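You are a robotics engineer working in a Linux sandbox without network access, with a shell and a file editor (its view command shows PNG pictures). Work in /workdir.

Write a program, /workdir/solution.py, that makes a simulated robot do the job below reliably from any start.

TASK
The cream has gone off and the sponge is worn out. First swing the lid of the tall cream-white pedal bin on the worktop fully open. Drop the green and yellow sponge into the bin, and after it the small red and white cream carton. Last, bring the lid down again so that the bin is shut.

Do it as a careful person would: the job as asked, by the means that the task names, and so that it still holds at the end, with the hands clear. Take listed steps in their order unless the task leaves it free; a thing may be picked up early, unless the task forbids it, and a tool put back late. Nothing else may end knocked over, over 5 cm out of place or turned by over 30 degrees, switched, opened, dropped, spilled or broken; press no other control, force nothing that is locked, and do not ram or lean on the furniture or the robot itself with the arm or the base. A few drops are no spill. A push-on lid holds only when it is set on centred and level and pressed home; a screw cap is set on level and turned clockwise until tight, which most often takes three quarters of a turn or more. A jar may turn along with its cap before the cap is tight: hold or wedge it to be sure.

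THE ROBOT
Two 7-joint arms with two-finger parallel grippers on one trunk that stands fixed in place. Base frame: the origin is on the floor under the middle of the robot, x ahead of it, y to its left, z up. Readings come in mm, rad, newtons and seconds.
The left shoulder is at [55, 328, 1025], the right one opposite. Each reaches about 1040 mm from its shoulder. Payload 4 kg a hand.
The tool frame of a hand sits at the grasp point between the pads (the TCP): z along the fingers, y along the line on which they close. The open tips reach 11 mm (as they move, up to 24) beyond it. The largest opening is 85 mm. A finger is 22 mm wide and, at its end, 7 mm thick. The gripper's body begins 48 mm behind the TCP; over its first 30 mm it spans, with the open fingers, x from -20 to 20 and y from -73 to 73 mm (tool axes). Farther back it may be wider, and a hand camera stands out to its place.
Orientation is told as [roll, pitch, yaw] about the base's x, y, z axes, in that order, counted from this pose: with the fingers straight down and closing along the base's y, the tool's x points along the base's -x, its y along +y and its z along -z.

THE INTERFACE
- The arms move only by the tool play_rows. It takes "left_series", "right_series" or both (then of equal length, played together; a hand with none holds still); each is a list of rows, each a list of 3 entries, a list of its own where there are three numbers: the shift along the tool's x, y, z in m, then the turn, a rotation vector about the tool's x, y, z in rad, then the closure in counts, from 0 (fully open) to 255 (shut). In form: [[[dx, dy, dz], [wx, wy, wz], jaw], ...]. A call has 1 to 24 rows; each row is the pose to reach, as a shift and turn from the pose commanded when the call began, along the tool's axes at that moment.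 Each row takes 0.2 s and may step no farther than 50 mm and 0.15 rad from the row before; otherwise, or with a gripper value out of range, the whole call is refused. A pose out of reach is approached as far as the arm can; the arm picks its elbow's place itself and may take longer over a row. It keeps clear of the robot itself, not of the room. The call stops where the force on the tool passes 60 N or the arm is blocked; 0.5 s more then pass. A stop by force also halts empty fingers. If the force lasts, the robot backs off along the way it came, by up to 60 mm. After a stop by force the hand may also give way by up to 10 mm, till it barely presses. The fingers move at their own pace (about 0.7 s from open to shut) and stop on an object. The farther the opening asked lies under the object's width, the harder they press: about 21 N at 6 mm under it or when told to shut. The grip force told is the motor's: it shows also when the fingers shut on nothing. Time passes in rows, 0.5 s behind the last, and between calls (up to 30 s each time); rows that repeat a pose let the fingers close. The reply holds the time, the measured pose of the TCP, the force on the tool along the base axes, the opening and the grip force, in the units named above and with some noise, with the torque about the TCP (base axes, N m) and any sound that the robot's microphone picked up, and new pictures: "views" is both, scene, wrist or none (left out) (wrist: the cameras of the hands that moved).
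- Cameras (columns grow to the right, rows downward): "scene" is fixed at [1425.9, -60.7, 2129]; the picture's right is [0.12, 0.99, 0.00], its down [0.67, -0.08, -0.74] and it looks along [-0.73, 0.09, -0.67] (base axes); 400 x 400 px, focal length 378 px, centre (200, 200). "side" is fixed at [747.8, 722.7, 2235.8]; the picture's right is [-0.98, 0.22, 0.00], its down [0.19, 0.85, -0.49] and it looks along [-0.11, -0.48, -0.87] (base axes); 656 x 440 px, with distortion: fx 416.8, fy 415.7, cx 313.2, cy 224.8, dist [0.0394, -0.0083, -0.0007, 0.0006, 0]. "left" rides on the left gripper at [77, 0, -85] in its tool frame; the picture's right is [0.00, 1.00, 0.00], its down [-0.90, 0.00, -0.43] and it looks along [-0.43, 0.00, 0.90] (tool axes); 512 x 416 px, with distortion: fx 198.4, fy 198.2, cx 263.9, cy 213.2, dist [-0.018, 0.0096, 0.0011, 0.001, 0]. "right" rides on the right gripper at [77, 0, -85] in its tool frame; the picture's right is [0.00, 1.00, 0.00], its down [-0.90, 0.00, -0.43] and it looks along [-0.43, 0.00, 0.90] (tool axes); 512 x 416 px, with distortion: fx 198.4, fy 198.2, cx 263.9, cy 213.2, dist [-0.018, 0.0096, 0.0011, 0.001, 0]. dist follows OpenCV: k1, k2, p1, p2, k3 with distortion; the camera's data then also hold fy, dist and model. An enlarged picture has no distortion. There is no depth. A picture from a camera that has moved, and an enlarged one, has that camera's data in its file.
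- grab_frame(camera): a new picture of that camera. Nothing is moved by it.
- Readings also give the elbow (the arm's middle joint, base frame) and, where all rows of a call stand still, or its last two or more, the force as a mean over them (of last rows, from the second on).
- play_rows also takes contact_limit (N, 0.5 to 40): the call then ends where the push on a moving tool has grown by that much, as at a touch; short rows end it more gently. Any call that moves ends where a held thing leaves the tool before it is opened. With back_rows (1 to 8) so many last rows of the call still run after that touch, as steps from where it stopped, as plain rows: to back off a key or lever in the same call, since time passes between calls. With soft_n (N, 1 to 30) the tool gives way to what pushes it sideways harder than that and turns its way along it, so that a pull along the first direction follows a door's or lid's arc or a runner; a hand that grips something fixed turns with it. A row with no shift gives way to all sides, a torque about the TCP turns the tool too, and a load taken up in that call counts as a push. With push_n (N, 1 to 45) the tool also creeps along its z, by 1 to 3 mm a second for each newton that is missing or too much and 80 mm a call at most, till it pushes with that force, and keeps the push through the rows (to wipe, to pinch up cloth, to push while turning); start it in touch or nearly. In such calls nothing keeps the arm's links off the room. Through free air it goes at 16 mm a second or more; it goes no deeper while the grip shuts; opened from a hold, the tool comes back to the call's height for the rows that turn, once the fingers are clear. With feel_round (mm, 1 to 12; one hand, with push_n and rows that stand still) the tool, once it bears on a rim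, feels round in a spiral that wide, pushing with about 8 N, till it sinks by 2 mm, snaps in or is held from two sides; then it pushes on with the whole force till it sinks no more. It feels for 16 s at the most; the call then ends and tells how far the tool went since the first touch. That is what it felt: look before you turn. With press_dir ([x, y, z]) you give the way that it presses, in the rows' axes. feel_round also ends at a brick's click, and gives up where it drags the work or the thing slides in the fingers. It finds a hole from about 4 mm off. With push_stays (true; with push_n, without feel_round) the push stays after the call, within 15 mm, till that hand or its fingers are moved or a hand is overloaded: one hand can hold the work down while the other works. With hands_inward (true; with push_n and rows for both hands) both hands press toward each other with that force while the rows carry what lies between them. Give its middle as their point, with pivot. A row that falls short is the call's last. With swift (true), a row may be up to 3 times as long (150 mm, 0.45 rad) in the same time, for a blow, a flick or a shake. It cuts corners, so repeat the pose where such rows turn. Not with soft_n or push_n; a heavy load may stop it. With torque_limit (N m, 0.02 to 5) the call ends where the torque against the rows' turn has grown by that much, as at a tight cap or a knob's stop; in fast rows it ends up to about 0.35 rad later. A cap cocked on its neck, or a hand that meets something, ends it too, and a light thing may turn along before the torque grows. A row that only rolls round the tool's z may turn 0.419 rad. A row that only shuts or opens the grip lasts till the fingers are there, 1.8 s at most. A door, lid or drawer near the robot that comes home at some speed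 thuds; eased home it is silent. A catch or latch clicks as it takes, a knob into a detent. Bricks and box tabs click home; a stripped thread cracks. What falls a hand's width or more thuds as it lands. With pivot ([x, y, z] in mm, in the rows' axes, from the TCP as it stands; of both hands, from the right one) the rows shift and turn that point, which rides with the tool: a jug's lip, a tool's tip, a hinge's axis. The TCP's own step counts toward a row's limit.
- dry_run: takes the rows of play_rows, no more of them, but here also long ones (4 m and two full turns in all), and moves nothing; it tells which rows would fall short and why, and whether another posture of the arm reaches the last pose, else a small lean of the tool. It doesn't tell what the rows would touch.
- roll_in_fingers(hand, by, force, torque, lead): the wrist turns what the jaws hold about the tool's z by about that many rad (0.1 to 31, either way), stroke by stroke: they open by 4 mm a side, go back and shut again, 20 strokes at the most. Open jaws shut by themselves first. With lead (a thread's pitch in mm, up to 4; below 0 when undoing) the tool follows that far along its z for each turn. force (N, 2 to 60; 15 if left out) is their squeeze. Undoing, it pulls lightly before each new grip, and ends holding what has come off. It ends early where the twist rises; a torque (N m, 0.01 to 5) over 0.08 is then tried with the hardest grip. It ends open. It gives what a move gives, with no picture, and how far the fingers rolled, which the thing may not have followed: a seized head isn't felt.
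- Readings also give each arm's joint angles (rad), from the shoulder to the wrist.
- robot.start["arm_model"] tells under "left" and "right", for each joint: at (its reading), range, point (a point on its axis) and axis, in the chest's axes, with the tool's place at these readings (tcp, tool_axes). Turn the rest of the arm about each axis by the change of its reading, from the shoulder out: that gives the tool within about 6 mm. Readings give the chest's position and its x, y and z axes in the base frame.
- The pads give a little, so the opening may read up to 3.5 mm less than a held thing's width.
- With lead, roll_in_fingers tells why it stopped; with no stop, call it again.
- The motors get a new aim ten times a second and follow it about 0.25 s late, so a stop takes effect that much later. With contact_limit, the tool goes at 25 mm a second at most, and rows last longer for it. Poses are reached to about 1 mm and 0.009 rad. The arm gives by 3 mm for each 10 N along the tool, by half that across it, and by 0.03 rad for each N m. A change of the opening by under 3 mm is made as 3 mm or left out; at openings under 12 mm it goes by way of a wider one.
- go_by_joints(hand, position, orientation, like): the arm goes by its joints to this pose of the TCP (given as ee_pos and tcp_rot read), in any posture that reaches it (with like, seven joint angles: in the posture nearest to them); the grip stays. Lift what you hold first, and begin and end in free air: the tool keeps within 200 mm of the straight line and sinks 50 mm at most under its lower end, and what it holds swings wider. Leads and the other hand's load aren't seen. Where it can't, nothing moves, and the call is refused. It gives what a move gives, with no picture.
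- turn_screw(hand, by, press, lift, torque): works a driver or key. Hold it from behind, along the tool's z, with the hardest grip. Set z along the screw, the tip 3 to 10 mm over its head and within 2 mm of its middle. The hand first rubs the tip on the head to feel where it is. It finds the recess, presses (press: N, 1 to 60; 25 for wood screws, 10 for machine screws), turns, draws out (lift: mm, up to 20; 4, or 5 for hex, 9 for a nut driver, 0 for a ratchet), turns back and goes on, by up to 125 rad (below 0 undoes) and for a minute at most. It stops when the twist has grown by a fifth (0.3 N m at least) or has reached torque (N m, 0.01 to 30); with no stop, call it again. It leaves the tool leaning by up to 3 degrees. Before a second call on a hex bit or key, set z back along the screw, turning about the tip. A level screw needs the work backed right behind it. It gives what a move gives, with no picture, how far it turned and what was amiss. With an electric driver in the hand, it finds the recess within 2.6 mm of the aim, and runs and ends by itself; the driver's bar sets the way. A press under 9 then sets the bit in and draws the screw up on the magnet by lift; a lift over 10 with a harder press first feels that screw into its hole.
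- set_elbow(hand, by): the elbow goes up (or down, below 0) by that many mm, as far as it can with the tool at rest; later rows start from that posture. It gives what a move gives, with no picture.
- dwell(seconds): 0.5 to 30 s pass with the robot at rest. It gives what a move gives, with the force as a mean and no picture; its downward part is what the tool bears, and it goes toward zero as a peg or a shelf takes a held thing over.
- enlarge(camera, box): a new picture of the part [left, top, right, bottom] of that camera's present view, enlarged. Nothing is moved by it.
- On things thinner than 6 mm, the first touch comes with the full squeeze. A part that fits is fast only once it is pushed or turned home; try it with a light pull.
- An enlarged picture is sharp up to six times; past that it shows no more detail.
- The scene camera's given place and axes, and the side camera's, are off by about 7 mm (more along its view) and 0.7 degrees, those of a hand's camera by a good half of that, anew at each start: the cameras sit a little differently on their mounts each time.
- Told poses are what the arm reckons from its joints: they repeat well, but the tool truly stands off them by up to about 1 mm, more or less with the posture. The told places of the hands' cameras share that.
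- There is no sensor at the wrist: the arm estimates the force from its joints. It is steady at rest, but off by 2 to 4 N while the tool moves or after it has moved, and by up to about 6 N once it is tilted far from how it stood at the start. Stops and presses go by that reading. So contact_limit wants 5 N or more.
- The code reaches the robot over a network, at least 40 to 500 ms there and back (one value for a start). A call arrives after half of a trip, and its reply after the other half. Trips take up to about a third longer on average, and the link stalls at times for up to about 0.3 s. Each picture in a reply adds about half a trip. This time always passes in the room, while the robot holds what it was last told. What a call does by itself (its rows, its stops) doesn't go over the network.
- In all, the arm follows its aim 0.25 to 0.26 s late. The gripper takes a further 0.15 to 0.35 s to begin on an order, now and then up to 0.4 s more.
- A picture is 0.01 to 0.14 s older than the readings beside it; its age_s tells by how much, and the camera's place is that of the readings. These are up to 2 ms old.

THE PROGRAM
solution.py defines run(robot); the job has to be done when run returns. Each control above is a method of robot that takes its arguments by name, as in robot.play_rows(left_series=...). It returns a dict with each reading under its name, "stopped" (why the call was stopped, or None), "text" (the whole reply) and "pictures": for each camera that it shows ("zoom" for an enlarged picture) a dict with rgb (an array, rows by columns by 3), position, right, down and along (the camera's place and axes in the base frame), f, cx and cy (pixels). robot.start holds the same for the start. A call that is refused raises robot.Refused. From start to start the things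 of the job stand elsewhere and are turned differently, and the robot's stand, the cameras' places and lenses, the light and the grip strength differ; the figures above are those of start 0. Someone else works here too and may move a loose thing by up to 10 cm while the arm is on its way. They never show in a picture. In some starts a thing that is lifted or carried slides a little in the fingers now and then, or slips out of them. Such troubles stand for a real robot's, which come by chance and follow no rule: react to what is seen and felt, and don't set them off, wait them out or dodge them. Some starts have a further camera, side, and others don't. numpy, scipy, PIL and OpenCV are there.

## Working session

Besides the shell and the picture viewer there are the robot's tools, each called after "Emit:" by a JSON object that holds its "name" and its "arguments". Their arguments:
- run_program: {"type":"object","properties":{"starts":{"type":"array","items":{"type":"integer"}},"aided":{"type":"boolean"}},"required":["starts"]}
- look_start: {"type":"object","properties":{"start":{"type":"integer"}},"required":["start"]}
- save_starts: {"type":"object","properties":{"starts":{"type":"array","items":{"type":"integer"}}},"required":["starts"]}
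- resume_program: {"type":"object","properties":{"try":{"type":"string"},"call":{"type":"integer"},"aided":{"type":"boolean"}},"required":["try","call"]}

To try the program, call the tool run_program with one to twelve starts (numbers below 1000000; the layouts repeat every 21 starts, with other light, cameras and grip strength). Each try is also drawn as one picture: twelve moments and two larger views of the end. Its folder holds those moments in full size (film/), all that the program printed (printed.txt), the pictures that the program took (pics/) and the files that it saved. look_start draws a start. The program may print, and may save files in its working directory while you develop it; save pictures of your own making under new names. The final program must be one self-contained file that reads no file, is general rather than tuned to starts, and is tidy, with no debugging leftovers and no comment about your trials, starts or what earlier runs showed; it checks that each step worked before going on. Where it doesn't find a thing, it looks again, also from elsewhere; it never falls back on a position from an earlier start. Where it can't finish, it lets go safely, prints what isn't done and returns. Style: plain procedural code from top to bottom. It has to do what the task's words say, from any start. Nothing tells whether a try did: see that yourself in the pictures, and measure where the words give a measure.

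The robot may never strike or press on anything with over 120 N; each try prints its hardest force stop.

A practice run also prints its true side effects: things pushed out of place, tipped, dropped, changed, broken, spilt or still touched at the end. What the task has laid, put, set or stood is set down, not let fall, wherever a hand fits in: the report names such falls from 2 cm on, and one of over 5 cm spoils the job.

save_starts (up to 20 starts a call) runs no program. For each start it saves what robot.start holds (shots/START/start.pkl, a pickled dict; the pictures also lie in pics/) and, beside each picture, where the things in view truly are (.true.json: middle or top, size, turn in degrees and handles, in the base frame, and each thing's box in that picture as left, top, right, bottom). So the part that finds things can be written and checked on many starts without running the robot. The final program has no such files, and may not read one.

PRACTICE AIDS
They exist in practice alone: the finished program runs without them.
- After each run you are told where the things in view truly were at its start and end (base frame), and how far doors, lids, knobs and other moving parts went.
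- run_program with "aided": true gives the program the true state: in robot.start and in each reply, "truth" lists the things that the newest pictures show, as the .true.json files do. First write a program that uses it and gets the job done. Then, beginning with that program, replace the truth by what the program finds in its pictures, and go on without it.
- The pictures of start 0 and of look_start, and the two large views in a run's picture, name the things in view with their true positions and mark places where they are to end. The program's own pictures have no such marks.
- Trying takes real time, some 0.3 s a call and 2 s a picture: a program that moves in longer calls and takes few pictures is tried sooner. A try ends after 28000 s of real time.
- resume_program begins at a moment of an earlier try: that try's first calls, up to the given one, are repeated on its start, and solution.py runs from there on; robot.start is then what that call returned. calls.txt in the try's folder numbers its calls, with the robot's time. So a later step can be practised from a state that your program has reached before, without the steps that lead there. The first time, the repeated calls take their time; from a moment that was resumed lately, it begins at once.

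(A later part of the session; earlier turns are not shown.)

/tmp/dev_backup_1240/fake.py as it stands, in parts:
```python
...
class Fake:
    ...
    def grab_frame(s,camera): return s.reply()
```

Emit:
{"name": "run_program", "arguments": {"starts": [105,106,107,108,109,110,111,112,113,114,115,116]}}

```text
start 105: the program ran to its end; ended at 249 s after 118 calls; force stops 0; side effects: none; picture: runs/017_start105/film.png
truly, at the start (base frame, mm): pedal bin lid middle [777.0, 37.0, 1263.0], turned to -0.0 degrees (shut 0.0, open 94.0); sponge middle [663.0, 557.0, 916.0]; pedal bin middle [777.0, 38.0, 1072.0], turned 6.0 degrees; single cream carton middle [682.0, -447.0, 966.0], turned 4.0 degrees; lid middle [682.0, -447.0, 1031.0], turned 4.0 degrees
truly, at the end (base frame, mm): pedal bin lid middle [775.0, 36.0, 1263.0], turned to -0.0 degrees (shut 0.0, open 94.0); sponge middle [827.0, 64.0, 940.0]; pedal bin middle [775.0, 37.0, 1072.0], turned 6.0 degrees; single cream carton middle [756.0, -27.0, 957.0], turned -99.0 degrees
truly, parts that move: pedal bin lid turns from 0 (shut) to 94 (open) degrees: -0 at the start, -0 to 94 on the way, -0 at the end; pedal turns from 0 (shut) to 6 (open) degrees: -0 at the start, -0 to -0 on the way, -0 at the end; top left drawer unit drawer slides from 0 (shut) to 475 (open) mm: 0 at the start, 0 to 0 on the way, 0 at the end; second left drawer unit drawer slides from 0 (shut) to 475 (open) mm: 0 at the start, 0 to 0 on the way, 0 at the end; front left ring key slides from 0 (shut) to 2 (open) mm: -0 at the start, -0 to -0 on the way, -0 at the end; middle ring key slides from 0 (shut) to 2 (open) mm: -0 at the start, -0 to -0 on the way, -0 at the end; right ring key slides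 from 0 (shut) to 2 (open) mm: -0 at the start, -0 to -0 on the way, -0 at the end; hob minus key slides from 0 (shut) to 2 (open) mm: -0 at the start, -0 to -0 on the way, -0 at the end
The job is done.

start 106: the program ran to its end; ended at 312 s after 142 calls; force stops 0; side effects: none; picture: runs/017_start106/film.png
truly, at the start (base frame, mm): pedal bin lid middle [709.0, -145.0, 1263.0], turned to -0.0 degrees (shut 0.0, open 94.0); sponge middle [439.0, 258.0, 916.0]; pedal bin middle [710.0, -145.0, 1072.0], turned -94.0 degrees; single cream carton middle [414.0, -497.0, 966.0], turned -7.0 degrees; lid middle [414.0, -497.0, 1031.0], turned -7.0 degrees; pedal middle [560.0, -135.0, 939.0], turned to -0.0 degrees (shut 0.0, open 6.0); top left drawer unit drawer middle [627.0, 330.0, 779.0], slid to 0.0 (shut 0.0, open 475.0); teaspoon middle [675.0, 120.0, 907.0], turned -96.0 degrees; medium steel bowl middle [771.0, -432.0, 952.0], turned -90.0 degrees
truly, at the end (base frame, mm): pedal bin lid middle [709.0, -145.0, 1263.0], turned to -0.0 degrees (shut 0.0, open 94.0); sponge middle [716.0, -112.0, 940.0]; pedal bin middle [710.0, -145.0, 1072.0], turned -94.0 degrees; single cream carton middle [697.0, -201.0, 952.0], turned -22.0 degrees
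truly, parts that move: pedal bin lid turns from 0 (shut) to 94 (open) degrees: -0 at the start, -0 to 94 on the way, -0 at the end; pedal turns from 0 (shut) to 6 (open) degrees: -0 at the start, -0 to -0 on the way, -0 at the end; top left drawer unit drawer slides from 0 (shut) to 475 (open) mm: 0 at the start, 0 to 0 on the way, 0 at the end; back left ring key slides from 0 (shut) to 2 (open) mm: -0 at the start, -0 to -0 on the way, -0 at the end; front left ring key slides from 0 (shut) to 2 (open) mm: -0 at the start, -0 to -0 on the way, -0 at the end; hob power key slides from 0 (shut) to 2 (open) mm: -0 at the start, -0 to -0 on the way, -0 at the end; middle ring key slides from 0 (shut) to 2 (open) mm: -0 at the start, -0 to -0 on the way, -0 at the end; right ring key slides from 0 (shut) to 2 (open) mm: -0 at the start, -0 to -0 on the way, -0 at the end
The job is done.

start 107: the program ran to its end; ended at 306 s after 137 calls; force stops 0; side effects: none; picture: runs/017_start107/film.png
truly, at the start (base frame, mm): pedal bin lid middle [602.0, -27.0, 1263.0], turned to -0.0 degrees (shut 0.0, open 94.0); sponge middle [576.0, 290.0, 916.0]; pedal bin middle [602.0, -28.0, 1072.0], turned -179.0 degrees; single cream carton middle [547.0, -307.0, 966.0], turned 153.0 degrees; lid middle [547.0, -307.0, 1031.0], turned 153.0 degrees; pedal middle [600.0, 122.0, 939.0], turned to -0.0 degrees (shut 0.0, open 6.0)
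truly, at the end (base frame, mm): pedal bin lid middle [603.0, -28.0, 1263.0], turned to -0.0 degrees (shut 0.0, open 94.0); sponge middle [602.0, -19.0, 940.0]; pedal bin middle [603.0, -29.0, 1072.0], turned -179.0 degrees; single cream carton middle [593.0, -101.0, 952.0], turned -102.0 degrees
truly, parts that move: pedal bin lid turns from 0 (shut) to 94 (open) degrees: -0 at the start, -0 to 94 on the way, -0 at the end; pedal turns from 0 (shut) to 6 (open) degrees: -0 at the start, -0 to -0 on the way, -0 at the end; top left drawer unit drawer slides from 0 (shut) to 475 (open) mm: 0 at the start, 0 to 0 on the way, 0 at the end; back left ring key slides from 0 (shut) to 2 (open) mm: -0 at the start, -0 to -0 on the way, -0 at the end; hob power key slides from 0 (shut) to 2 (open) mm: -0 at the start, -0 to -0 on the way, -0 at the end; front left ring key slides from 0 (shut) to 2 (open) mm: -0 at the start, -0 to -0 on the way, -0 at the end; middle ring key slides from 0 (shut) to 2 (open) mm: -0 at the start, -0 to -0 on the way, -0 at the end; second left drawer unit drawer slides from 0 (shut) to 475 (open) mm: 0 at the start, 0 to 0 on the way, 0 at the end
The job is done.

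start 108: the program ran to its end; ended at 349 s after 161 calls; force stops 0; side effects: none; picture: runs/017_start108/film.png
truly, at the start (base frame, mm): pedal bin lid middle [466.0, 516.0, 1263.0], turned to -0.0 degrees (shut 0.0, open 94.0); sponge middle [122.0, 757.0, 916.0]; pedal bin middle [465.0, 516.0, 1072.0], turned 50.0 degrees; single cream carton middle [750.0, 286.0, 966.0], turned -55.0 degrees; pedal middle [579.0, 419.0, 939.0], turned to -0.0 degrees (shut 0.0, open 6.0); lid middle [750.0, 286.0, 1031.0], turned -55.0 degrees
truly, at the end (base frame, mm): pedal bin lid middle [466.0, 515.0, 1263.0], turned to -0.0 degrees (shut 0.0, open 94.0); sponge middle [441.0, 509.0, 968.0]; pedal bin middle [465.0, 516.0, 1072.0], turned 49.0 degrees; single cream carton middle [483.0, 474.0, 952.0], turned 75.0 degrees
truly, parts that move: pedal bin lid turns from 0 (shut) to 94 (open) degrees: -0 at the start, -0 to 94 on the way, -0 at the end; pedal turns from 0 (shut) to 6 (open) degrees: -0 at the start, -0 to -0 on the way, -0 at the end; top left drawer unit drawer slides from 0 (shut) to 475 (open) mm: 0 at the start, 0 to 0 on the way, 0 at the end; back left ring key slides from 0 (shut) to 2 (open) mm: -0 at the start, -0 to -0 on the way, -0 at the end; hob power key slides from 0 (shut) to 2 (open) mm: -0 at the start, -0 to -0 on the way, -0 at the end; front left ring key slides from 0 (shut) to 2 (open) mm: -0 at the start, -0 to -0 on the way, -0 at the end; second left drawer unit drawer slides from 0 (shut) to 475 (open) mm: 0 at the start, 0 to 0 on the way, 0 at the end; middle ring key slides from 0 (shut) to 2 (open) mm: -0 at the start, -0 to -0 on the way, -0 at the end
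The job is done.

start 109: the program ran to its end; ended at 210 s after 106 calls; force stops 0; side effects: none; picture: runs/017_start109/film.png
truly, at the start (base frame, mm): pedal bin lid middle [688.0, 24.0, 1263.0], turned to -0.0 degrees (shut 0.0, open 94.0); sponge middle [593.0, 315.0, 916.0]; pedal bin middle [688.0, 25.0, 1072.0], turned -2.0 degrees; single cream carton middle [502.0, -435.0, 966.0], turned 22.0 degrees; lid middle [502.0, -435.0, 1031.0], turned 21.0 degrees; pedal middle [683.0, -125.0, 939.0], turned to -0.0 degrees (shut 0.0, open 6.0); teaspoon middle [725.0, 270.0, 907.0], turned -96.0 degrees
truly, at the end (base frame, mm): pedal bin lid middle [687.0, 24.0, 1263.0], turned to -0.0 degrees (shut 0.0, open 94.0); sponge middle [751.0, 28.0, 972.0]; pedal bin middle [687.0, 25.0, 1072.0], turned -2.0 degrees; single cream carton middle [645.0, 40.0, 957.0], turned 83.0 degrees
truly, parts that move: pedal bin lid turns from 0 (shut) to 94 (open) degrees: -0 at the start, -0 to 94 on the way, -0 at the end; pedal turns from 0 (shut) to 6 (open) degrees: -0 at the start, -0 to -0 on the way, -0 at the end; top left drawer unit drawer slides from 0 (shut) to 475 (open) mm: 0 at the start, 0 to 0 on the way, 0 at the end; middle ring key slides from 0 (shut) to 2 (open) mm: -0 at the start, -0 to -0 on the way, -0 at the end; right ring key slides from 0 (shut) to 2 (open) mm: -0 at the start, -0 to -0 on the way, -0 at the end; front left ring key slides from 0 (shut) to 2 (open) mm: -0 at the start, -0 to -0 on the way, -0 at the end; hob minus key slides from 0 (shut) to 2 (open) mm: -0 at the start, -0 to -0 on the way, -0 at the end; back left ring key slides from 0 (shut) to 2 (open) mm: -0 at the start, -0 to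 -0 on the way, -0 at the end
The job is done.

start 110: the program ran to its end; ended at 215 s after 107 calls; force stops 0; side effects: none; picture: runs/017_start110/film.png
truly, at the start (base frame, mm): pedal bin lid middle [681.0, 25.0, 1263.0], turned to -0.0 degrees (shut 0.0, open 94.0); sponge middle [646.0, 305.0, 916.0]; pedal bin middle [681.0, 24.0, 1072.0], turned -179.0 degrees; single cream carton middle [610.0, -329.0, 966.0], turned -75.0 degrees; lid middle [610.0, -329.0, 1031.0], turned -75.0 degrees; pedal middle [679.0, 174.0, 939.0], turned to -0.0 degrees (shut 0.0, open 6.0)
truly, at the end (base frame, mm): pedal bin lid middle [681.0, 25.0, 1263.0], turned to -0.0 degrees (shut 0.0, open 94.0); sponge middle [732.0, -9.0, 940.0]; pedal bin middle [681.0, 24.0, 1072.0], turned -179.0 degrees; single cream carton middle [691.0, 64.0, 952.0], turned -138.0 degrees
truly, parts that move: pedal bin lid turns from 0 (shut) to 94 (open) degrees: -0 at the start, -0 to 94 on the way, -0 at the end; pedal turns from 0 (shut) to 6 (open) degrees: -0 at the start, -0 to -0 on the way, -0 at the end; top left drawer unit drawer slides from 0 (shut) to 475 (open) mm: 0 at the start, 0 to 0 on the way, 0 at the end; right ring key slides from 0 (shut) to 2 (open) mm: -0 at the start, -0 to -0 on the way, -0 at the end; hob minus key slides from 0 (shut) to 2 (open) mm: -0 at the start, -0 to -0 on the way, -0 at the end; middle ring key slides from 0 (shut) to 2 (open) mm: -0 at the start, -0 to -0 on the way, -0 at the end; hob plus key slides from 0 (shut) to 2 (open) mm: -0 at the start, -0 to -0 on the way, -0 at the end; front left ring key slides from 0 (shut) to 2 (open) mm: -0 at the start, -0 to -0 on the way, -0 at the end
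The job is done.

start 111: the program ran to its end; ended at 241 s after 112 calls; force stops 0; side effects: none; picture: runs/017_start111/film.png
truly, at the start (base frame, mm): pedal bin lid middle [657.0, 60.0, 1263.0], turned to -0.0 degrees (shut 0.0, open 94.0); sponge middle [700.0, 576.0, 916.0]; pedal bin middle [657.0, 59.0, 1072.0], turned -170.0 degrees; single cream carton middle [683.0, -244.0, 966.0], turned -97.0 degrees; lid middle [683.0, -244.0, 1031.0], turned -97.0 degrees; pedal middle [630.0, 207.0, 939.0], turned to -0.0 degrees (shut 0.0, open 6.0)
truly, at the end (base frame, mm): pedal bin lid middle [656.0, 60.0, 1263.0], turned to -0.0 degrees (shut 0.0, open 94.0); sponge middle [724.0, 54.0, 973.0]; pedal bin middle [656.0, 59.0, 1072.0], turned -170.0 degrees; single cream carton middle [640.0, 62.0, 967.0], turned -94.0 degrees
truly, parts that move: pedal bin lid turns from 0 (shut) to 94 (open) degrees: -0 at the start, -0 to 94 on the way, -0 at the end; pedal turns from 0 (shut) to 6 (open) degrees: -0 at the start, -0 to -0 on the way, -0 at the end; top left drawer unit drawer slides from 0 (shut) to 475 (open) mm: 0 at the start, 0 to 0 on the way, 0 at the end; hob power key slides from 0 (shut) to 2 (open) mm: -0 at the start, -0 to -0 on the way, -0 at the end; back left ring key slides from 0 (shut) to 2 (open) mm: -0 at the start, -0 to -0 on the way, -0 at the end; front left ring key slides from 0 (shut) to 2 (open) mm: -0 at the start, -0 to -0 on the way, -0 at the end; middle ring key slides from 0 (shut) to 2 (open) mm: -0 at the start, -0 to -0 on the way, -0 at the end; right ring key slides from 0 (shut) to 2 (open) mm: -0 at the start, -0 to -0 on the way, -0 at the end
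The job is done.

start 112: the program ran to its end; ended at 250 s after 113 calls; force stops 0; side effects: none; picture: runs/017_start112/film.png
truly, at the start (base frame, mm): pedal bin lid middle [725.0, 63.0, 1263.0], turned to -0.0 degrees (shut 0.0, open 94.0); sponge middle [648.0, 508.0, 916.0]; pedal bin middle [725.0, 62.0, 1072.0], turned 171.0 degrees; single cream carton middle [531.0, -271.0, 966.0], turned -6.0 degrees; lid middle [531.0, -271.0, 1031.0], turned -6.0 degrees; pedal middle [748.0, 210.0, 939.0], turned to -0.0 degrees (shut 0.0, open 6.0)
truly, at the end (base frame, mm): pedal bin lid middle [725.0, 63.0, 1263.0], turned to -0.0 degrees (shut 0.0, open 94.0); sponge middle [754.0, 110.0, 940.0]; pedal bin middle [725.0, 62.0, 1072.0], turned 171.0 degrees; single cream carton middle [650.0, 54.0, 994.0], turned -137.0 degrees
truly, parts that move: pedal bin lid turns from 0 (shut) to 94 (open) degrees: -0 at the start, -0 to 94 on the way, -0 at the end; pedal turns from 0 (shut) to 6 (open) degrees: -0 at the start, -0 to -0 on the way, -0 at the end; hob minus key slides from 0 (shut) to 2 (open) mm: -0 at the start, -0 to -0 on the way, -0 at the end; right ring key slides from 0 (shut) to 2 (open) mm: -0 at the start, -0 to -0 on the way, -0 at the end; hob plus key slides from 0 (shut) to 2 (open) mm: -0 at the start, -0 to -0 on the way, -0 at the end; middle ring key slides from 0 (shut) to 2 (open) mm: -0 at the start, -0 to -0 on the way, -0 at the end; front left ring key slides from 0 (shut) to 2 (open) mm: -0 at the start, -0 to -0 on the way, -0 at the end; back left ring key slides from 0 (shut) to 2 (open) mm: -0 at the start, -0 to -0 on the way, -0 at the end
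The job is done.

start 113: the program ran to its end; ended at 273 s after 127 calls; force stops 0; side effects: none; picture: runs/017_start113/film.png
truly, at the start (base frame, mm): pedal bin lid middle [495.0, 561.0, 1263.0], turned to -0.0 degrees (shut 0.0, open 94.0); sponge middle [130.0, 554.0, 916.0]; pedal bin middle [496.0, 562.0, 1072.0], turned -43.0 degrees; single cream carton middle [704.0, 101.0, 966.0], turned 79.0 degrees; teaspoon middle [286.0, 739.0, 907.0], turned -51.0 degrees; wooden spoon middle [297.0, 820.0, 908.0], turned -41.0 degrees; pedal middle [393.0, 453.0, 939.0], turned to -0.0 degrees (shut 0.0, open 6.0); right ring key middle [402.0, 890.0, 903.0], slid to -0.0 (shut 0.0, open 2.0); middle ring key middle [374.0, 919.0, 903.0], slid to -0.0 (shut 0.0, open 2.0); hob minus key middle [445.0, 848.0, 903.0], slid to -0.0 (shut 0.0, open 2.0); front left ring key middle [346.0, 947.0, 903.0], slid to -0.0 (shut 0.0, open 2.0); hob plus key middle [473.0, 820.0, 903.0], slid to -0.0 (shut 0.0, open 2.0); back left ring key middle [317.0, 975.0, 903.0], slid to -0.0 (shut 0.0, open 2.0); hob power key middle [275.0, 1018.0, 903.0], slid to -0.0 (shut 0.0, open 2.0)
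truly, at the end (base frame, mm): pedal bin lid middle [495.0, 561.0, 1263.0], turned to -0.0 degrees (shut 0.0, open 94.0); sponge middle [563.0, 576.0, 957.0]; pedal bin middle [496.0, 562.0, 1072.0], turned -43.0 degrees; single cream carton middle [477.0, 502.0, 952.0], turned 71.0 degrees; pedal middle [393.0, 453.0, 939.0], turned to -0.0 degrees (shut 0.0, open 6.0); lid middle [538.0, 481.0, 951.0], turned 71.0 degrees
truly, parts that move: pedal bin lid turns from 0 (shut) to 94 (open) degrees: -0 at the start, -0 to 94 on the way, -0 at the end; pedal turns from 0 (shut) to 6 (open) degrees: -0 at the start, -0 to -0 on the way, -0 at the end; right ring key slides from 0 (shut) to 2 (open) mm: -0 at the start, -0 to -0 on the way, -0 at the end; middle ring key slides from 0 (shut) to 2 (open) mm: -0 at the start, -0 to -0 on the way, -0 at the end; hob minus key slides from 0 (shut) to 2 (open) mm: -0 at the start, -0 to -0 on the way, -0 at the end; front left ring key slides from 0 (shut) to 2 (open) mm: -0 at the start, -0 to -0 on the way, -0 at the end; hob plus key slides from 0 (shut) to 2 (open) mm: -0 at the start, -0 to -0 on the way, -0 at the end; back left ring key slides from 0 (shut) to 2 (open) mm: -0 at the start, -0 to -0 on the way, -0 at the end
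The job is done.

start 114: the program ran to its end; ended at 404 s after 180 calls; force stops 0; side effects: none; picture: runs/017_start114/film.png
truly, at the start (base frame, mm): pedal bin lid middle [572.0, -472.0, 1263.0], turned to -0.0 degrees (shut 0.0, open 94.0); sponge middle [768.0, -147.0, 916.0]; pedal bin middle [573.0, -472.0, 1072.0], turned -129.0 degrees; single cream carton middle [296.0, -536.0, 966.0], turned -132.0 degrees; lid middle [296.0, -536.0, 1031.0], turned -132.0 degrees; medium steel bowl middle [452.0, -780.0, 952.0], turned -135.0 degrees; vanilla batter middle [450.0, -784.0, 916.0]; pedal middle [457.0, -377.0, 939.0], turned to -0.0 degrees (shut 0.0, open 6.0)
truly, at the end (base frame, mm): pedal bin lid middle [571.0, -472.0, 1263.0], turned to -0.0 degrees (shut 0.0, open 94.0); sponge middle [530.0, -422.0, 957.0]; pedal bin middle [572.0, -473.0, 1072.0], turned -129.0 degrees; single cream carton middle [542.0, -515.0, 952.0], turned -48.0 degrees; pedal middle [456.0, -377.0, 939.0], turned to -0.0 degrees (shut 0.0, open 6.0); lid middle [502.0, -465.0, 951.0], turned -48.0 degrees
truly, parts that move: pedal bin lid turns from 0 (shut) to 94 (open) degrees: -0 at the start, -0 to 94 on the way, -0 at the end; pedal turns from 0 (shut) to 6 (open) degrees: -0 at the start, -0 to -0 on the way, -0 at the end; top left drawer unit drawer slides from 0 (shut) to 475 (open) mm: 0 at the start, 0 to 0 on the way, 0 at the end; middle ring key slides from 0 (shut) to 2 (open) mm: -0 at the start, -0 to -0 on the way, -0 at the end; right ring key slides from 0 (shut) to 2 (open) mm: -0 at the start, -0 to -0 on the way, -0 at the end; front left ring key slides from 0 (shut) to 2 (open) mm: -0 at the start,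 -0 to -0 on the way, -0 at the end; hob minus key slides from 0 (shut) to 2 (open) mm: -0 at the start, -0 to -0 on the way, -0 at the end; back left ring key slides from 0 (shut) to 2 (open) mm: -0 at the start, -0 to -0 on the way, -0 at the end
The job is done.

start 115: the program ran to its end; ended at 221 s after 113 calls; force stops 0; side effects: none; picture: runs/017_start115/film.png
truly, at the start (base frame, mm): pedal bin lid middle [650.0, 41.0, 1263.0], turned to -0.0 degrees (shut 0.0, open 94.0); sponge middle [603.0, 375.0, 916.0]; pedal bin middle [650.0, 40.0, 1072.0], turned -180.0 degrees; single cream carton middle [466.0, -102.0, 966.0], turned 167.0 degrees; lid middle [466.0, -102.0, 1031.0], turned 167.0 degrees; pedal middle [650.0, 190.0, 939.0], turned to -0.0 degrees (shut 0.0, open 6.0); teaspoon middle [725.0, 320.0, 907.0], turned -96.0 degrees
truly, at the end (base frame, mm): pedal bin lid middle [650.0, 41.0, 1263.0], turned to -0.0 degrees (shut 0.0, open 94.0); sponge middle [686.0, -13.0, 940.0]; pedal bin middle [650.0, 40.0, 1072.0], turned -180.0 degrees; single cream carton middle [650.0, 105.0, 957.0], turned -100.0 degrees
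truly, parts that move: pedal bin lid turns from 0 (shut) to 94 (open) degrees: -0 at the start, -0 to 94 on the way, -0 at the end; pedal turns from 0 (shut) to 6 (open) degrees: -0 at the start, -0 to -0 on the way, -0 at the end; middle ring key slides from 0 (shut) to 2 (open) mm: -0 at the start, -0 to -0 on the way, -0 at the end; right ring key slides from 0 (shut) to 2 (open) mm: -0 at the start, -0 to -0 on the way, -0 at the end; front left ring key slides from 0 (shut) to 2 (open) mm: -0 at the start, -0 to -0 on the way, -0 at the end; back left ring key slides from 0 (shut) to 2 (open) mm: -0 at the start, -0 to -0 on the way, -0 at the end; hob minus key slides from 0 (shut) to 2 (open) mm: -0 at the start, -0 to -0 on the way, -0 at the end; hob plus key slides from 0 (shut) to 2 (open) mm: -0 at the start, -0 to -0 on the way, -0 at the end
The job is done.

start 116: the program ran to its end; ended at 206 s after 105 calls; force stops 0; side effects: none; picture: runs/017_start116/film.png
truly, at the start (base frame, mm): pedal bin lid middle [630.0, 60.0, 1263.0], turned to -0.0 degrees (shut 0.0, open 94.0); sponge middle [557.0, 394.0, 916.0]; pedal bin middle [630.0, 61.0, 1072.0], turned 2.0 degrees; single cream carton middle [593.0, -366.0, 966.0], turned 132.0 degrees; lid middle [593.0, -366.0, 1031.0], turned 132.0 degrees; pedal middle [636.0, -89.0, 939.0], turned to -0.0 degrees (shut 0.0, open 6.0)
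truly, at the end (base frame, mm): pedal bin lid middle [629.0, 59.0, 1263.0], turned to -0.0 degrees (shut 0.0, open 94.0); sponge middle [689.0, 92.0, 940.0]; pedal bin middle [629.0, 60.0, 1072.0], turned 2.0 degrees; single cream carton middle [593.0, 57.0, 952.0], turned 124.0 degrees
truly, parts that move: pedal bin lid turns from 0 (shut) to 94 (open) degrees: -0 at the start, -0 to 94 on the way, -0 at the end; pedal turns from 0 (shut) to 6 (open) degrees: -0 at the start, -0 to -0 on the way, -0 at the end; top left drawer unit drawer slides from 0 (shut) to 475 (open) mm: 0 at the start, 0 to 0 on the way, 0 at the end; middle ring key slides from 0 (shut) to 2 (open) mm: -0 at the start, -0 to -0 on the way, -0 at the end; front left ring key slides from 0 (shut) to 2 (open) mm: -0 at the start, -0 to -0 on the way, -0 at the end; second left drawer unit drawer slides from 0 (shut) to 475 (open) mm: 0 at the start, 0 to 0 on the way, 0 at the end; right ring key slides from 0 (shut) to 2 (open) mm: -0 at the start, -0 to -0 on the way, -0 at the end; back left ring key slides from 0 (shut) to 2 (open) mm: -0 at the start, -0 to -0 on the way, -0 at the end
The job is done.
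```

View /workdir/runs/017_start114/film.png

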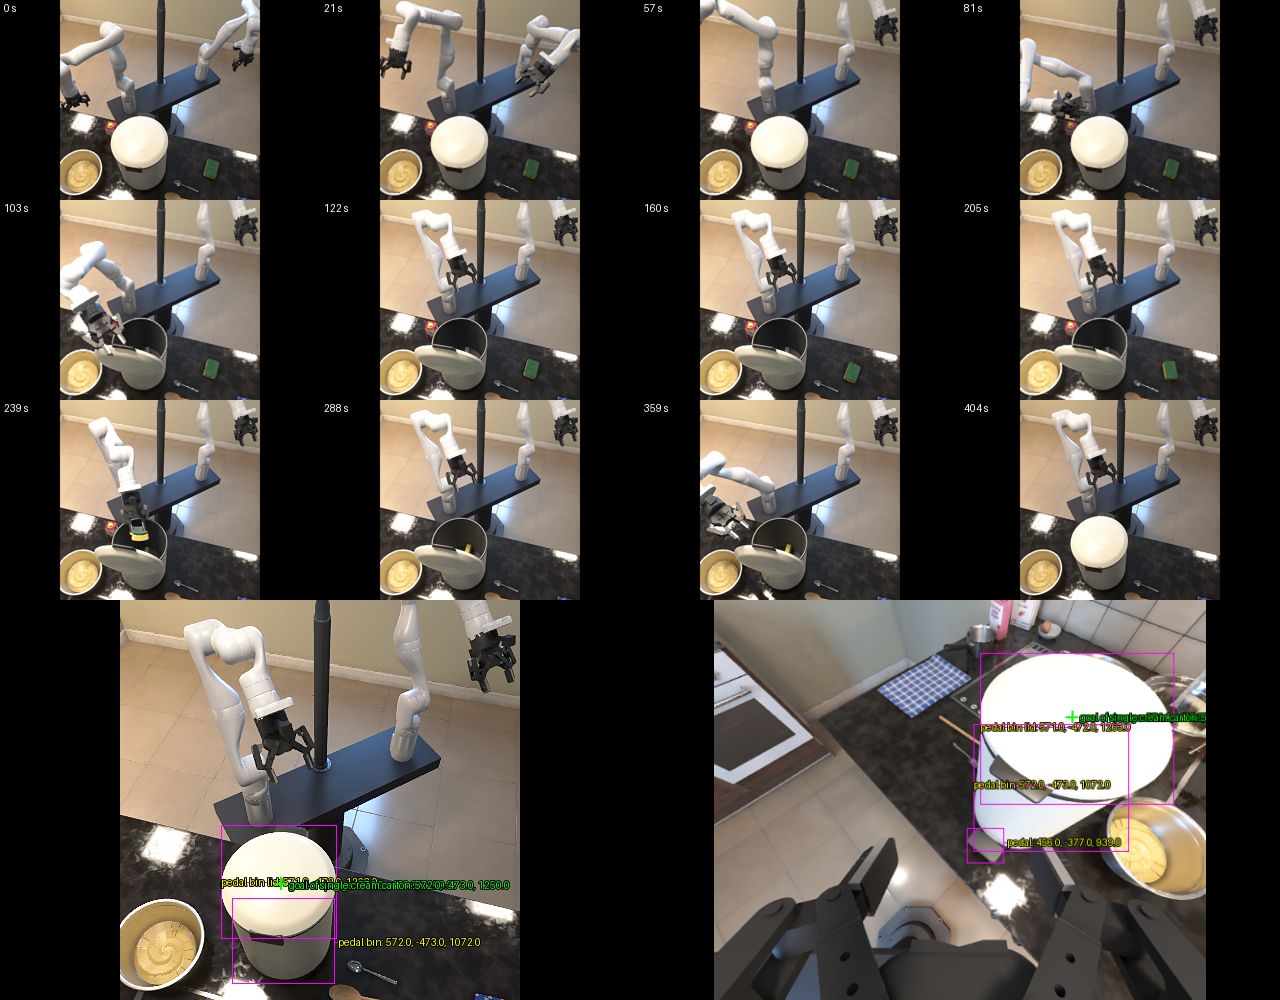

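```bash
cd /workdir/runs; ls 017_start114; cut -c1-170 017_start114/calls.txt | head -200
```

```text
calls.txt
film
film.png
pics
printed.txt
solution.py
1 2.8 s play_rows
2 5.8 s play_rows
3 6.3 s grab_frame
4 7.0 s grab_frame
5 7.6 s grab_frame
6 8.2 s grab_frame
7 16.2 s go_by_joints
8 20.3 s go_by_joints
9 20.8 s grab_frame
10 21.4 s enlarge
11 25.1 s go_by_joints
12 28.3 s go_by_joints
13 30.3 s play_rows
14 34.5 s go_by_joints
15 38.7 s go_by_joints
16 42.8 s go_by_joints
17 43.2 s grab_frame
18 43.9 s enlarge
19 47.2 s go_by_joints
20 50.0 s go_by_joints
21 51.9 s play_rows
22 56.7 s play_rows
23 60.3 s go_by_joints
24 63.6 s go_by_joints
25 65.7 s play_rows
26 69.6 s go_by_joints
27 71.6 s play_rows
28 75.5 s go_by_joints
29 79.2 s go_by_joints
30 81.3 s play_rows
31 81.7 s grab_frame
32 82.3 s grab_frame
33 83.0 s grab_frame
34 83.7 s grab_frame
35 88.6 s play_rows
36 94.3 s play_rows
37 98.3 s play_rows
38 103.4 s play_rows
39 105.5 s play_rows
40 106.0 s grab_frame
41 106.6 s grab_frame
42 107.2 s grab_frame
43 107.8 s grab_frame
44 110.0 s play_rows
45 111.8 s play_rows
46 115.2 s go_by_joints
47 118.5 s go_by_joints
48 121.8 s go_by_joints
49 122.2 s grab_frame
50 122.8 s grab_frame
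51 123.5 s grab_frame
52 124.1 s grab_frame
53 128.7 s go_by_joints
54 131.5 s go_by_joints
55 133.0 s play_rows
56 133.4 s grab_frame
57 139.3 s play_rows
58 139.7 s grab_frame
59 143.7 s play_rows
60 145.6 s play_rows
61 147.4 s play_rows
62 148.9 s play_rows
63 150.9 s play_rows
64 152.0 s play_rows
65 154.0 s play_rows
66 156.6 s go_by_joints
67 159.2 s go_by_joints
68 159.7 s grab_frame
69 160.4 s grab_frame
70 161.0 s grab_frame
71 161.7 s grab_frame
72 169.0 s play_rows
73 173.2 s go_by_joints
74 175.6 s play_rows
75 176.0 s grab_frame
76 183.1 s play_rows
77 183.6 s grab_frame
78 188.3 s play_rows
79 190.4 s play_rows
80 192.0 s play_rows
81 194.0 s play_rows
82 195.8 s play_rows
83 197.8 s play_rows
84 200.7 s go_by_joints
85 203.4 s go_by_joints
86 204.9 s play_rows
87 205.4 s grab_frame
88 205.9 s grab_frame
89 206.6 s grab_frame
90 207.3 s grab_frame
91 215.9 s go_by_joints
92 217.6 s play_rows
93 218.1 s grab_frame
94 224.7 s play_rows
95 225.2 s grab_frame
96 229.5 s play_rows
97 231.5 s play_rows
98 233.4 s play_rows
99 238.8 s play_rows
100 239.2 s grab_frame
101 239.8 s grab_frame
102 240.4 s grab_frame
103 241.1 s grab_frame
104 243.6 s play_rows
105 244.1 s grab_frame
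106 244.7 s enlarge
107 247.9 s go_by_joints
108 248.4 s grab_frame
109 249.1 s grab_frame
110 249.7 s grab_frame
111 250.3 s grab_frame
112 255.3 s play_rows
113 255.7 s grab_frame
114 259.4 s play_rows
115 259.9 s grab_frame
116 263.9 s play_rows
117 266.1 s play_rows
118 267.9 s play_rows
119 273.4 s play_rows
120 273.8 s grab_frame
121 274.4 s grab_frame
122 275.1 s grab_frame
123 275.7 s grab_frame
124 278.7 s play_rows
125 279.1 s grab_frame
126 279.9 s enlarge
127 282.6 s play_rows
128 284.6 s play_rows
129 285.0 s grab_frame
130 285.6 s enlarge
131 287.9 s play_rows
132 288.3 s grab_frame
133 288.9 s grab_frame
134 289.5 s grab_frame
135 290.1 s grab_frame
136 294.8 s play_rows
137 295.2 s grab_frame
138 298.8 s play_rows
139 303.2 s play_rows
140 303.6 s grab_frame
141 308.4 s play_rows
142 311.9 s go_by_joints
143 312.3 s grab_frame
144 316.4 s go_by_joints
145 319.4 s play_rows
146 319.8 s grab_frame
147 323.2 s play_rows
148 325.6 s play_rows
149 328.4 s go_by_joints
150 331.1 s go_by_joints
151 335.3 s go_by_joints
152 337.8 s play_rows
153 338.2 s grab_frame
154 341.7 s play_rows
155 345.3 s go_by_joints
156 348.3 s go_by_joints
157 351.2 s go_by_joints
158 352.6 s play_rows
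159 355.1 s play_rows
160 358.6 s play_rows
161 359.0 s grab_frame
162 359.7 s grab_frame
163 360.4 s grab_frame
164 361.0 s grab_frame
165 365.8 s play_rows
166 371.5 s play_rows
167 375.6 s play_rows
168 380.7 s play_rows
169 382.9 s play_rows
170 383.2 s grab_frame
171 383.9 s grab_frame
172 384.5 s grab_frame
173 385.2 s grab_frame
174 387.2 s play_rows
175 389.4 s play_rows
176 393.7 s go_by_joints
177 397.4 s go_by_joints
178 400.8 s go_by_joints
179 404.2 s go_by_joints
```

```bash
cd /workdir/runs/017_start114; ls pics | grep png | tr '\n' ' '; cat printed.txt; ls film
```

```text
000_left.png 000_right.png 000_scene.png 000_side.png 004_scene.png 005_right.png 006_left.png 007_side.png 011_left.png 012_zoom.png 023_right.png 024_zoom.png 044_scene.png 045_right.png 046_left.png 047_side.png 056_scene.png 057_right.png 058_left.png 059_side.png 067_scene.png 068_right.png 069_left.png 070_side.png 075_right.png 078_right.png 090_scene.png 091_right.png 092_left.png 093_side.png 098_right.png 101_right.png 113_scene.png 114_right.png 115_left.png 116_side.png 120_right.png 122_right.png 128_scene.png 129_right.png 130_left.png 131_side.png 133_right.png 134_zoom.png 136_scene.png 137_right.png 138_left.png 139_side.png 141_right.png 143_right.png 149_scene.png 150_right.png 151_left.png 152_side.png 154_right.png 155_zoom.png 158_right.png 159_zoom.png 161_scene.png 162_right.png 163_left.png 164_side.png 166_right.png 169_left.png 173_left.png 176_right.png 185_right.png 194_scene.png 195_right.png 196_left.png 197_side.png 204_scene.png 205_right.png 206_left.png 207_side.png The job is done.
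00_0s.png
01_21s.png
02_57s.png
03_81s.png
04_103s.png
05_122s.png
06_160s.png
07_205s.png
08_239s.png
09_288s.png
10_359s.png
11_404s.png
```

```bash
cd /workdir/runs/017_start114/pics; python3 -c "
from PIL import Image, ImageDraw
names=['075_right','078_right','093_side','098_right','101_right','116_side','120_right','122_right','129_right']
W,H=512,416
m=Image.new('RGB',(3*W,3*H))
for k,n in enumerate(names):
    im=Image.open(n+'.png').convert('RGB').resize((W,H)); ImageDraw.Draw(im).text((5,5),n,fill='yellow'); m.paste(im,((k%3)*W,(k//3)*H))
m.save('/tmp/m114.png')
"; cat 078_right.json; cat 101_right.json; cat 122_right.json
```

```text
{"position": [774.1, -242.2, 1078.1], "right": [-0.732, -0.5894, -0.3416], "down": [-0.6807, 0.6126, 0.4016], "along": [-0.0275, 0.5266, -0.8497], "f": 198.4, "cx": 263.9, "cy": 213.2, "fy": 198.2, "dist": [-0.018, 0.0096, 0.0011, 0.001, 0], "model": "radial", "age_s": 0.108}{"position": [782.2, -251.0, 1078.5], "right": [-0.7944, -0.5027, -0.3411], "down": [-0.6066, 0.6861, 0.4017], "along": [0.0321, 0.5259, -0.8499], "f": 198.4, "cx": 263.9, "cy": 213.2, "fy": 198.2, "dist": [-0.018, 0.0096, 0.0011, 0.001, 0], "model": "radial", "age_s": 0.094}{"position": [786.5, -200.5, 1095.7], "right": [-0.4396, -0.8828, -0.1656], "down": [-0.894, 0.4123, 0.1751], "along": [-0.0863, 0.2251, -0.9705], "f": 198.4, "cx": 263.9, "cy": 213.2, "fy": 198.2, "dist": [-0.018, 0.0096, 0.0011, 0.001, 0], "model": "radial", "age_s": 0.101}
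```

View /tmp/m114.png

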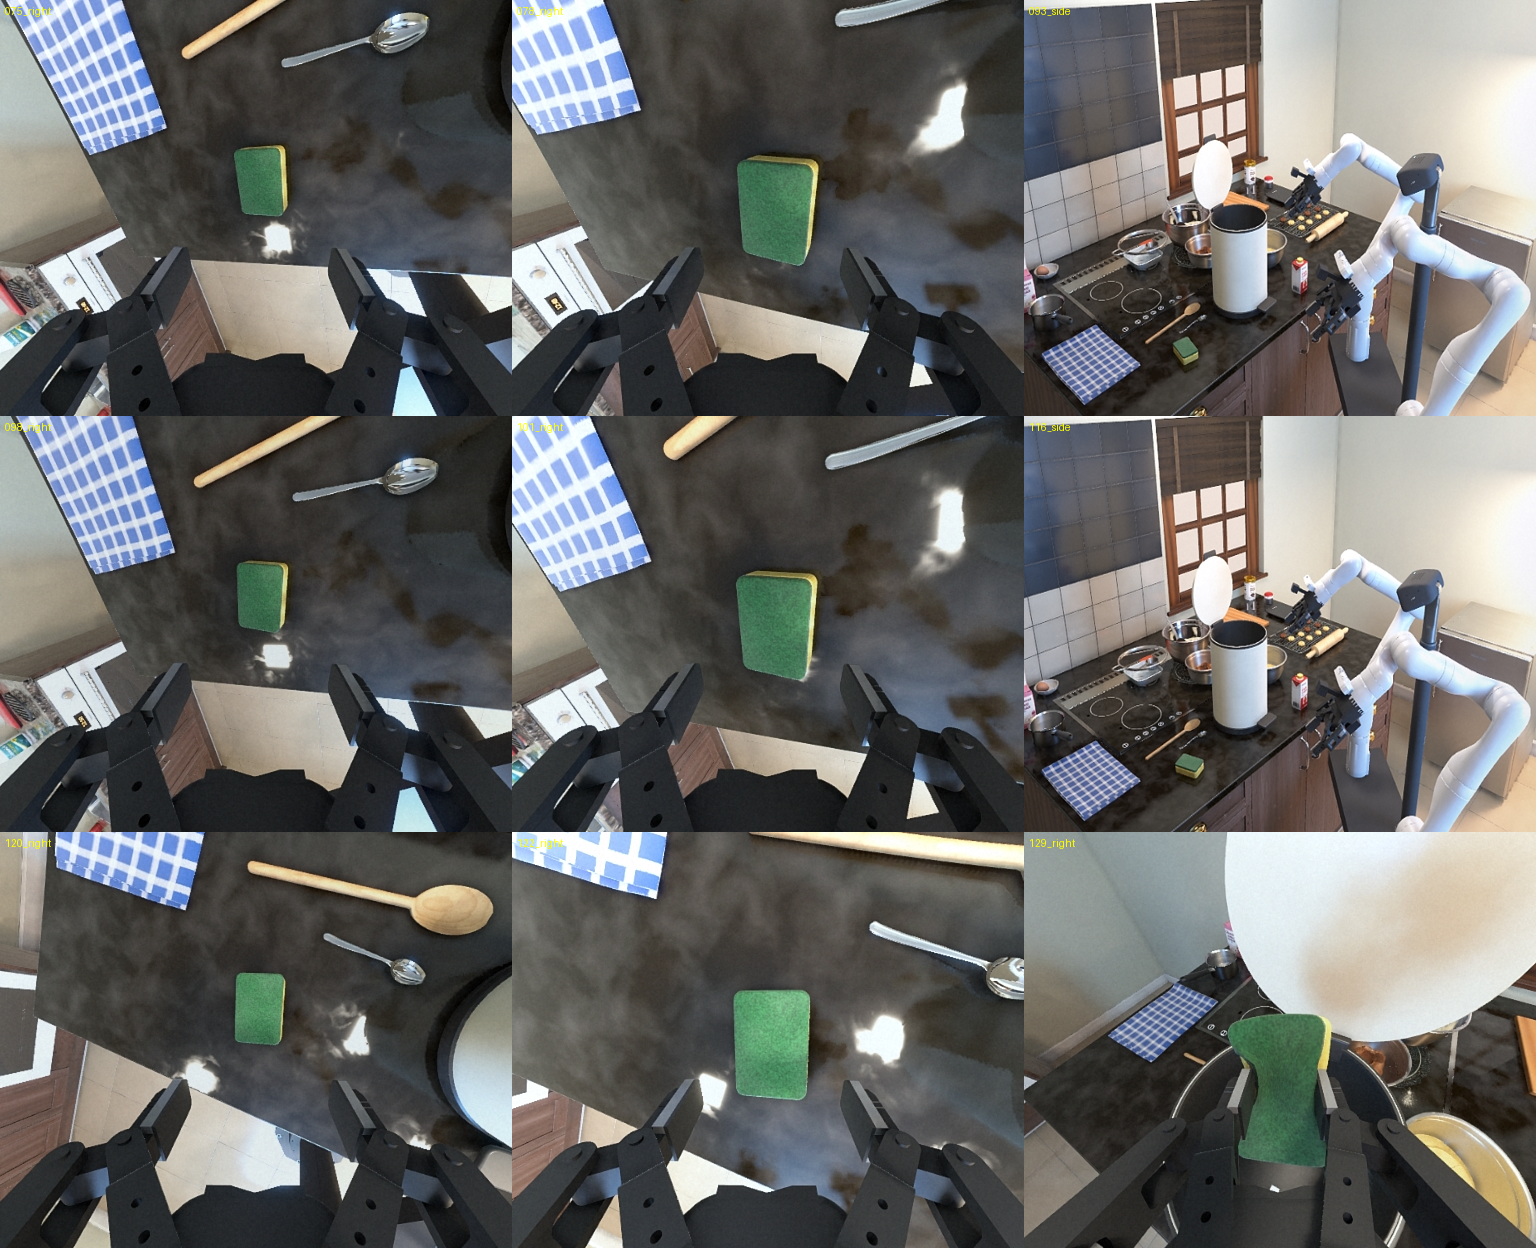

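```bash
cd /workdir; cp solution.py dev/clean_v1.py; cat > solution.py <<'EOF'
def show(tag, r):
    print(tag, r["t"], r["right_ee_pos"], r["right_tcp_rot"], r["right_contact_force"], "w", r["right_gripper_width"], "f", r["right_gripper_force"], r.get("stopped"))
    print("   ", r.get("text", "")[:300].replace("\n", " | "))
def run(robot):
    show("start", robot.start)
    for c in ("right", "side", "scene"):
        robot.grab_frame(camera=c)
EOF
```

```text
(no output)
```

Emit:
{"name": "resume_program", "arguments": {"try": "017_start114", "call": 60}}

```text
start 114: the program ran to its end; ended at 147 s after 3 calls; force stops 0; side effects: sponge is still touched; picture: runs/018_start114/film.png
truly, at the start (base frame, mm): pedal bin lid middle [572.0, -472.0, 1263.0], turned to -0.0 degrees (shut 0.0, open 94.0); sponge middle [768.0, -147.0, 916.0]; pedal bin middle [573.0, -472.0, 1072.0], turned -129.0 degrees; single cream carton middle [296.0, -536.0, 966.0], turned -132.0 degrees; lid middle [296.0, -536.0, 1031.0], turned -132.0 degrees; medium steel bowl middle [452.0, -780.0, 952.0], turned -135.0 degrees; vanilla batter middle [450.0, -784.0, 916.0]; pedal middle [457.0, -377.0, 939.0], turned to -0.0 degrees (shut 0.0, open 6.0)
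truly, at the end (base frame, mm): pedal bin lid middle [687.0, -566.0, 1374.0], turned to 94.0 degrees (shut 0.0, open 94.0); sponge middle [776.0, -141.0, 916.0]; pedal bin middle [573.0, -472.0, 1072.0], turned -130.0 degrees; single cream carton middle [296.0, -536.0, 966.0], turned -132.0 degrees; teaspoon middle [774.0, -322.0, 907.0], turned -141.0 degrees; top left drawer unit drawer middle [889.0, -139.0, 779.0], slid to 0.0 (shut 0.0, open 475.0); wooden spoon middle [856.0, -332.0, 908.0], turned -131.0 degrees; front left ring key middle [982.0, -381.0, 903.0], slid to -0.0 (shut 0.0, open 2.0); back left ring key middle [1010.0, -353.0, 903.0], slid to -0.0 (shut 0.0, open 2.0); middle ring key middle [954.0, -409.0, 903.0], slid to -0.0 (shut 0.0, open 2.0); second left drawer unit drawer middle [889.0, -139.0, 635.0], slid to 0.0 (shut 0.0, open 475.0); hob power key middle [1053.0, -310.0, 903.0], slid to -0.0 (shut 0.0, open 2.0); right ring key middle [926.0, -438.0, 903.0], slid to -0.0 (shut 0.0, open 2.0); hob minus key middle [883.0, -480.0, 903.0], slid to -0.0 (shut 0.0, open 2.0); pedal middle [457.0, -377.0, 939.0], turned to -0.0 degrees (shut 0.0, open 6.0); tea towel middle [1150.0, -144.0, 903.0], its own corners [[1113.0, 55.0, 901.0], [1111.0, 50.0, 903.0], [1116.0, 46.0, 904.0], [1120.0, 43.0, 906.0]], 26% lying open
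truly, parts that move: pedal bin lid turns from 0 (shut) to 94 (open) degrees: -0 at the start, -0 to 94 on the way, 94 at the end; pedal turns from 0 (shut) to 6 (open) degrees: -0 at the start, -0 to -0 on the way, -0 at the end; top left drawer unit drawer slides from 0 (shut) to 475 (open) mm: 0 at the start, 0 to 0 on the way, 0 at the end; middle ring key slides from 0 (shut) to 2 (open) mm: -0 at the start, -0 to -0 on the way, -0 at the end; right ring key slides from 0 (shut) to 2 (open) mm: -0 at the start, -0 to -0 on the way, -0 at the end; front left ring key slides from 0 (shut) to 2 (open) mm: -0 at the start, -0 to -0 on the way, -0 at the end; hob minus key slides from 0 (shut) to 2 (open) mm: -0 at the start, -0 to -0 on the way, -0 at the end; back left ring key slides from 0 (shut) to 2 (open) mm: -0 at the start, -0 to -0 on the way, -0 at the end
start 145.3 [766.6, -150.1, 940.7] [-0.351, 0.002, 2.229] [1.3, 1.0, 2.4] w 38.5 f 5.3 None
    t: 145.3 | left_ee_pos: [369.4, 328.9, 1330.3] | left_tcp_rot: [0.002, 0.841, -3.14] | left_contact_force: [0.0, 2.4, 0.9] | left_mean force: [-0.1, 2.3, 0.83] | left_ft_torque: [-0.34, 0.02, -0.41] | left_gripper_width: 85.2 | left_gripper_force: 0.1 | left_joint angles: [-0.009, -0.499, 0.0, 1.6, -0.007, 1.201, 0
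```

Emit:
{"name": "resume_program", "arguments": {"try": "017_start114", "call": 61}}

```text
start 114: the program ran to its end; ended at 149 s after 3 calls; force stops 0; side effects: sponge is still touched; picture: runs/019_start114/film.png
truly, at the start (base frame, mm): pedal bin lid middle [572.0, -472.0, 1263.0], turned to -0.0 degrees (shut 0.0, open 94.0); sponge middle [768.0, -147.0, 916.0]; pedal bin middle [573.0, -472.0, 1072.0], turned -129.0 degrees; single cream carton middle [296.0, -536.0, 966.0], turned -132.0 degrees; lid middle [296.0, -536.0, 1031.0], turned -132.0 degrees; medium steel bowl middle [452.0, -780.0, 952.0], turned -135.0 degrees; vanilla batter middle [450.0, -784.0, 916.0]; pedal middle [457.0, -377.0, 939.0], turned to -0.0 degrees (shut 0.0, open 6.0)
truly, at the end (base frame, mm): pedal bin lid middle [687.0, -566.0, 1374.0], turned to 94.0 degrees (shut 0.0, open 94.0); sponge middle [780.0, -140.0, 961.0]; pedal bin middle [573.0, -472.0, 1072.0], turned -130.0 degrees; single cream carton middle [296.0, -536.0, 966.0], turned -132.0 degrees; teaspoon middle [774.0, -322.0, 907.0], turned -141.0 degrees; wooden spoon middle [856.0, -332.0, 908.0], turned -131.0 degrees; top left drawer unit drawer middle [889.0, -139.0, 779.0], slid to 0.0 (shut 0.0, open 475.0); front left ring key middle [982.0, -381.0, 903.0], slid to -0.0 (shut 0.0, open 2.0); back left ring key middle [1010.0, -353.0, 903.0], slid to -0.0 (shut 0.0, open 2.0); middle ring key middle [954.0, -409.0, 903.0], slid to -0.0 (shut 0.0, open 2.0); hob power key middle [1053.0, -310.0, 903.0], slid to -0.0 (shut 0.0, open 2.0); right ring key middle [926.0, -438.0, 903.0], slid to -0.0 (shut 0.0, open 2.0); hob minus key middle [883.0, -480.0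, 903.0], slid to -0.0 (shut 0.0, open 2.0); second left drawer unit drawer middle [889.0, -139.0, 635.0], slid to 0.0 (shut 0.0, open 475.0); hob plus key middle [855.0, -508.0, 903.0], slid to -0.0 (shut 0.0, open 2.0); pedal middle [457.0, -377.0, 939.0], turned to -0.0 degrees (shut 0.0, open 6.0)
truly, parts that move: pedal bin lid turns from 0 (shut) to 94 (open) degrees: -0 at the start, -0 to 94 on the way, 94 at the end; pedal turns from 0 (shut) to 6 (open) degrees: -0 at the start, -0 to -0 on the way, -0 at the end; top left drawer unit drawer slides from 0 (shut) to 475 (open) mm: 0 at the start, 0 to 0 on the way, 0 at the end; front left ring key slides from 0 (shut) to 2 (open) mm: -0 at the start, -0 to -0 on the way, -0 at the end; back left ring key slides from 0 (shut) to 2 (open) mm: -0 at the start, -0 to -0 on the way, -0 at the end; middle ring key slides from 0 (shut) to 2 (open) mm: -0 at the start, -0 to -0 on the way, -0 at the end; second left drawer unit drawer slides from 0 (shut) to 475 (open) mm: 0 at the start, 0 to 0 on the way, 0 at the end; hob power key slides from 0 (shut) to 2 (open) mm: -0 at the start, -0 to -0 on the way, -0 at the end
start 147.1 [766.5, -150.2, 989.4] [-0.349, 0.002, 2.229] [0.6, 2.2, -1.3] w 38.0 f 3.0 None
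    t: 147.1 | left_ee_pos: [369.5, 328.8, 1330.2] | left_tcp_rot: [0.002, 0.841, -3.14] | left_contact_force: [-0.1, 2.2, 0.8] | left_ft_torque: [-0.32, 0.0, -0.38] | left_gripper_width: 85.2 | left_gripper_force: 0.0 | left_joint angles: [-0.009, -0.499, 0.0, 1.6, -0.007, 1.201, 0.007] | left_elbow: [-142.0, 333.8, 1
```

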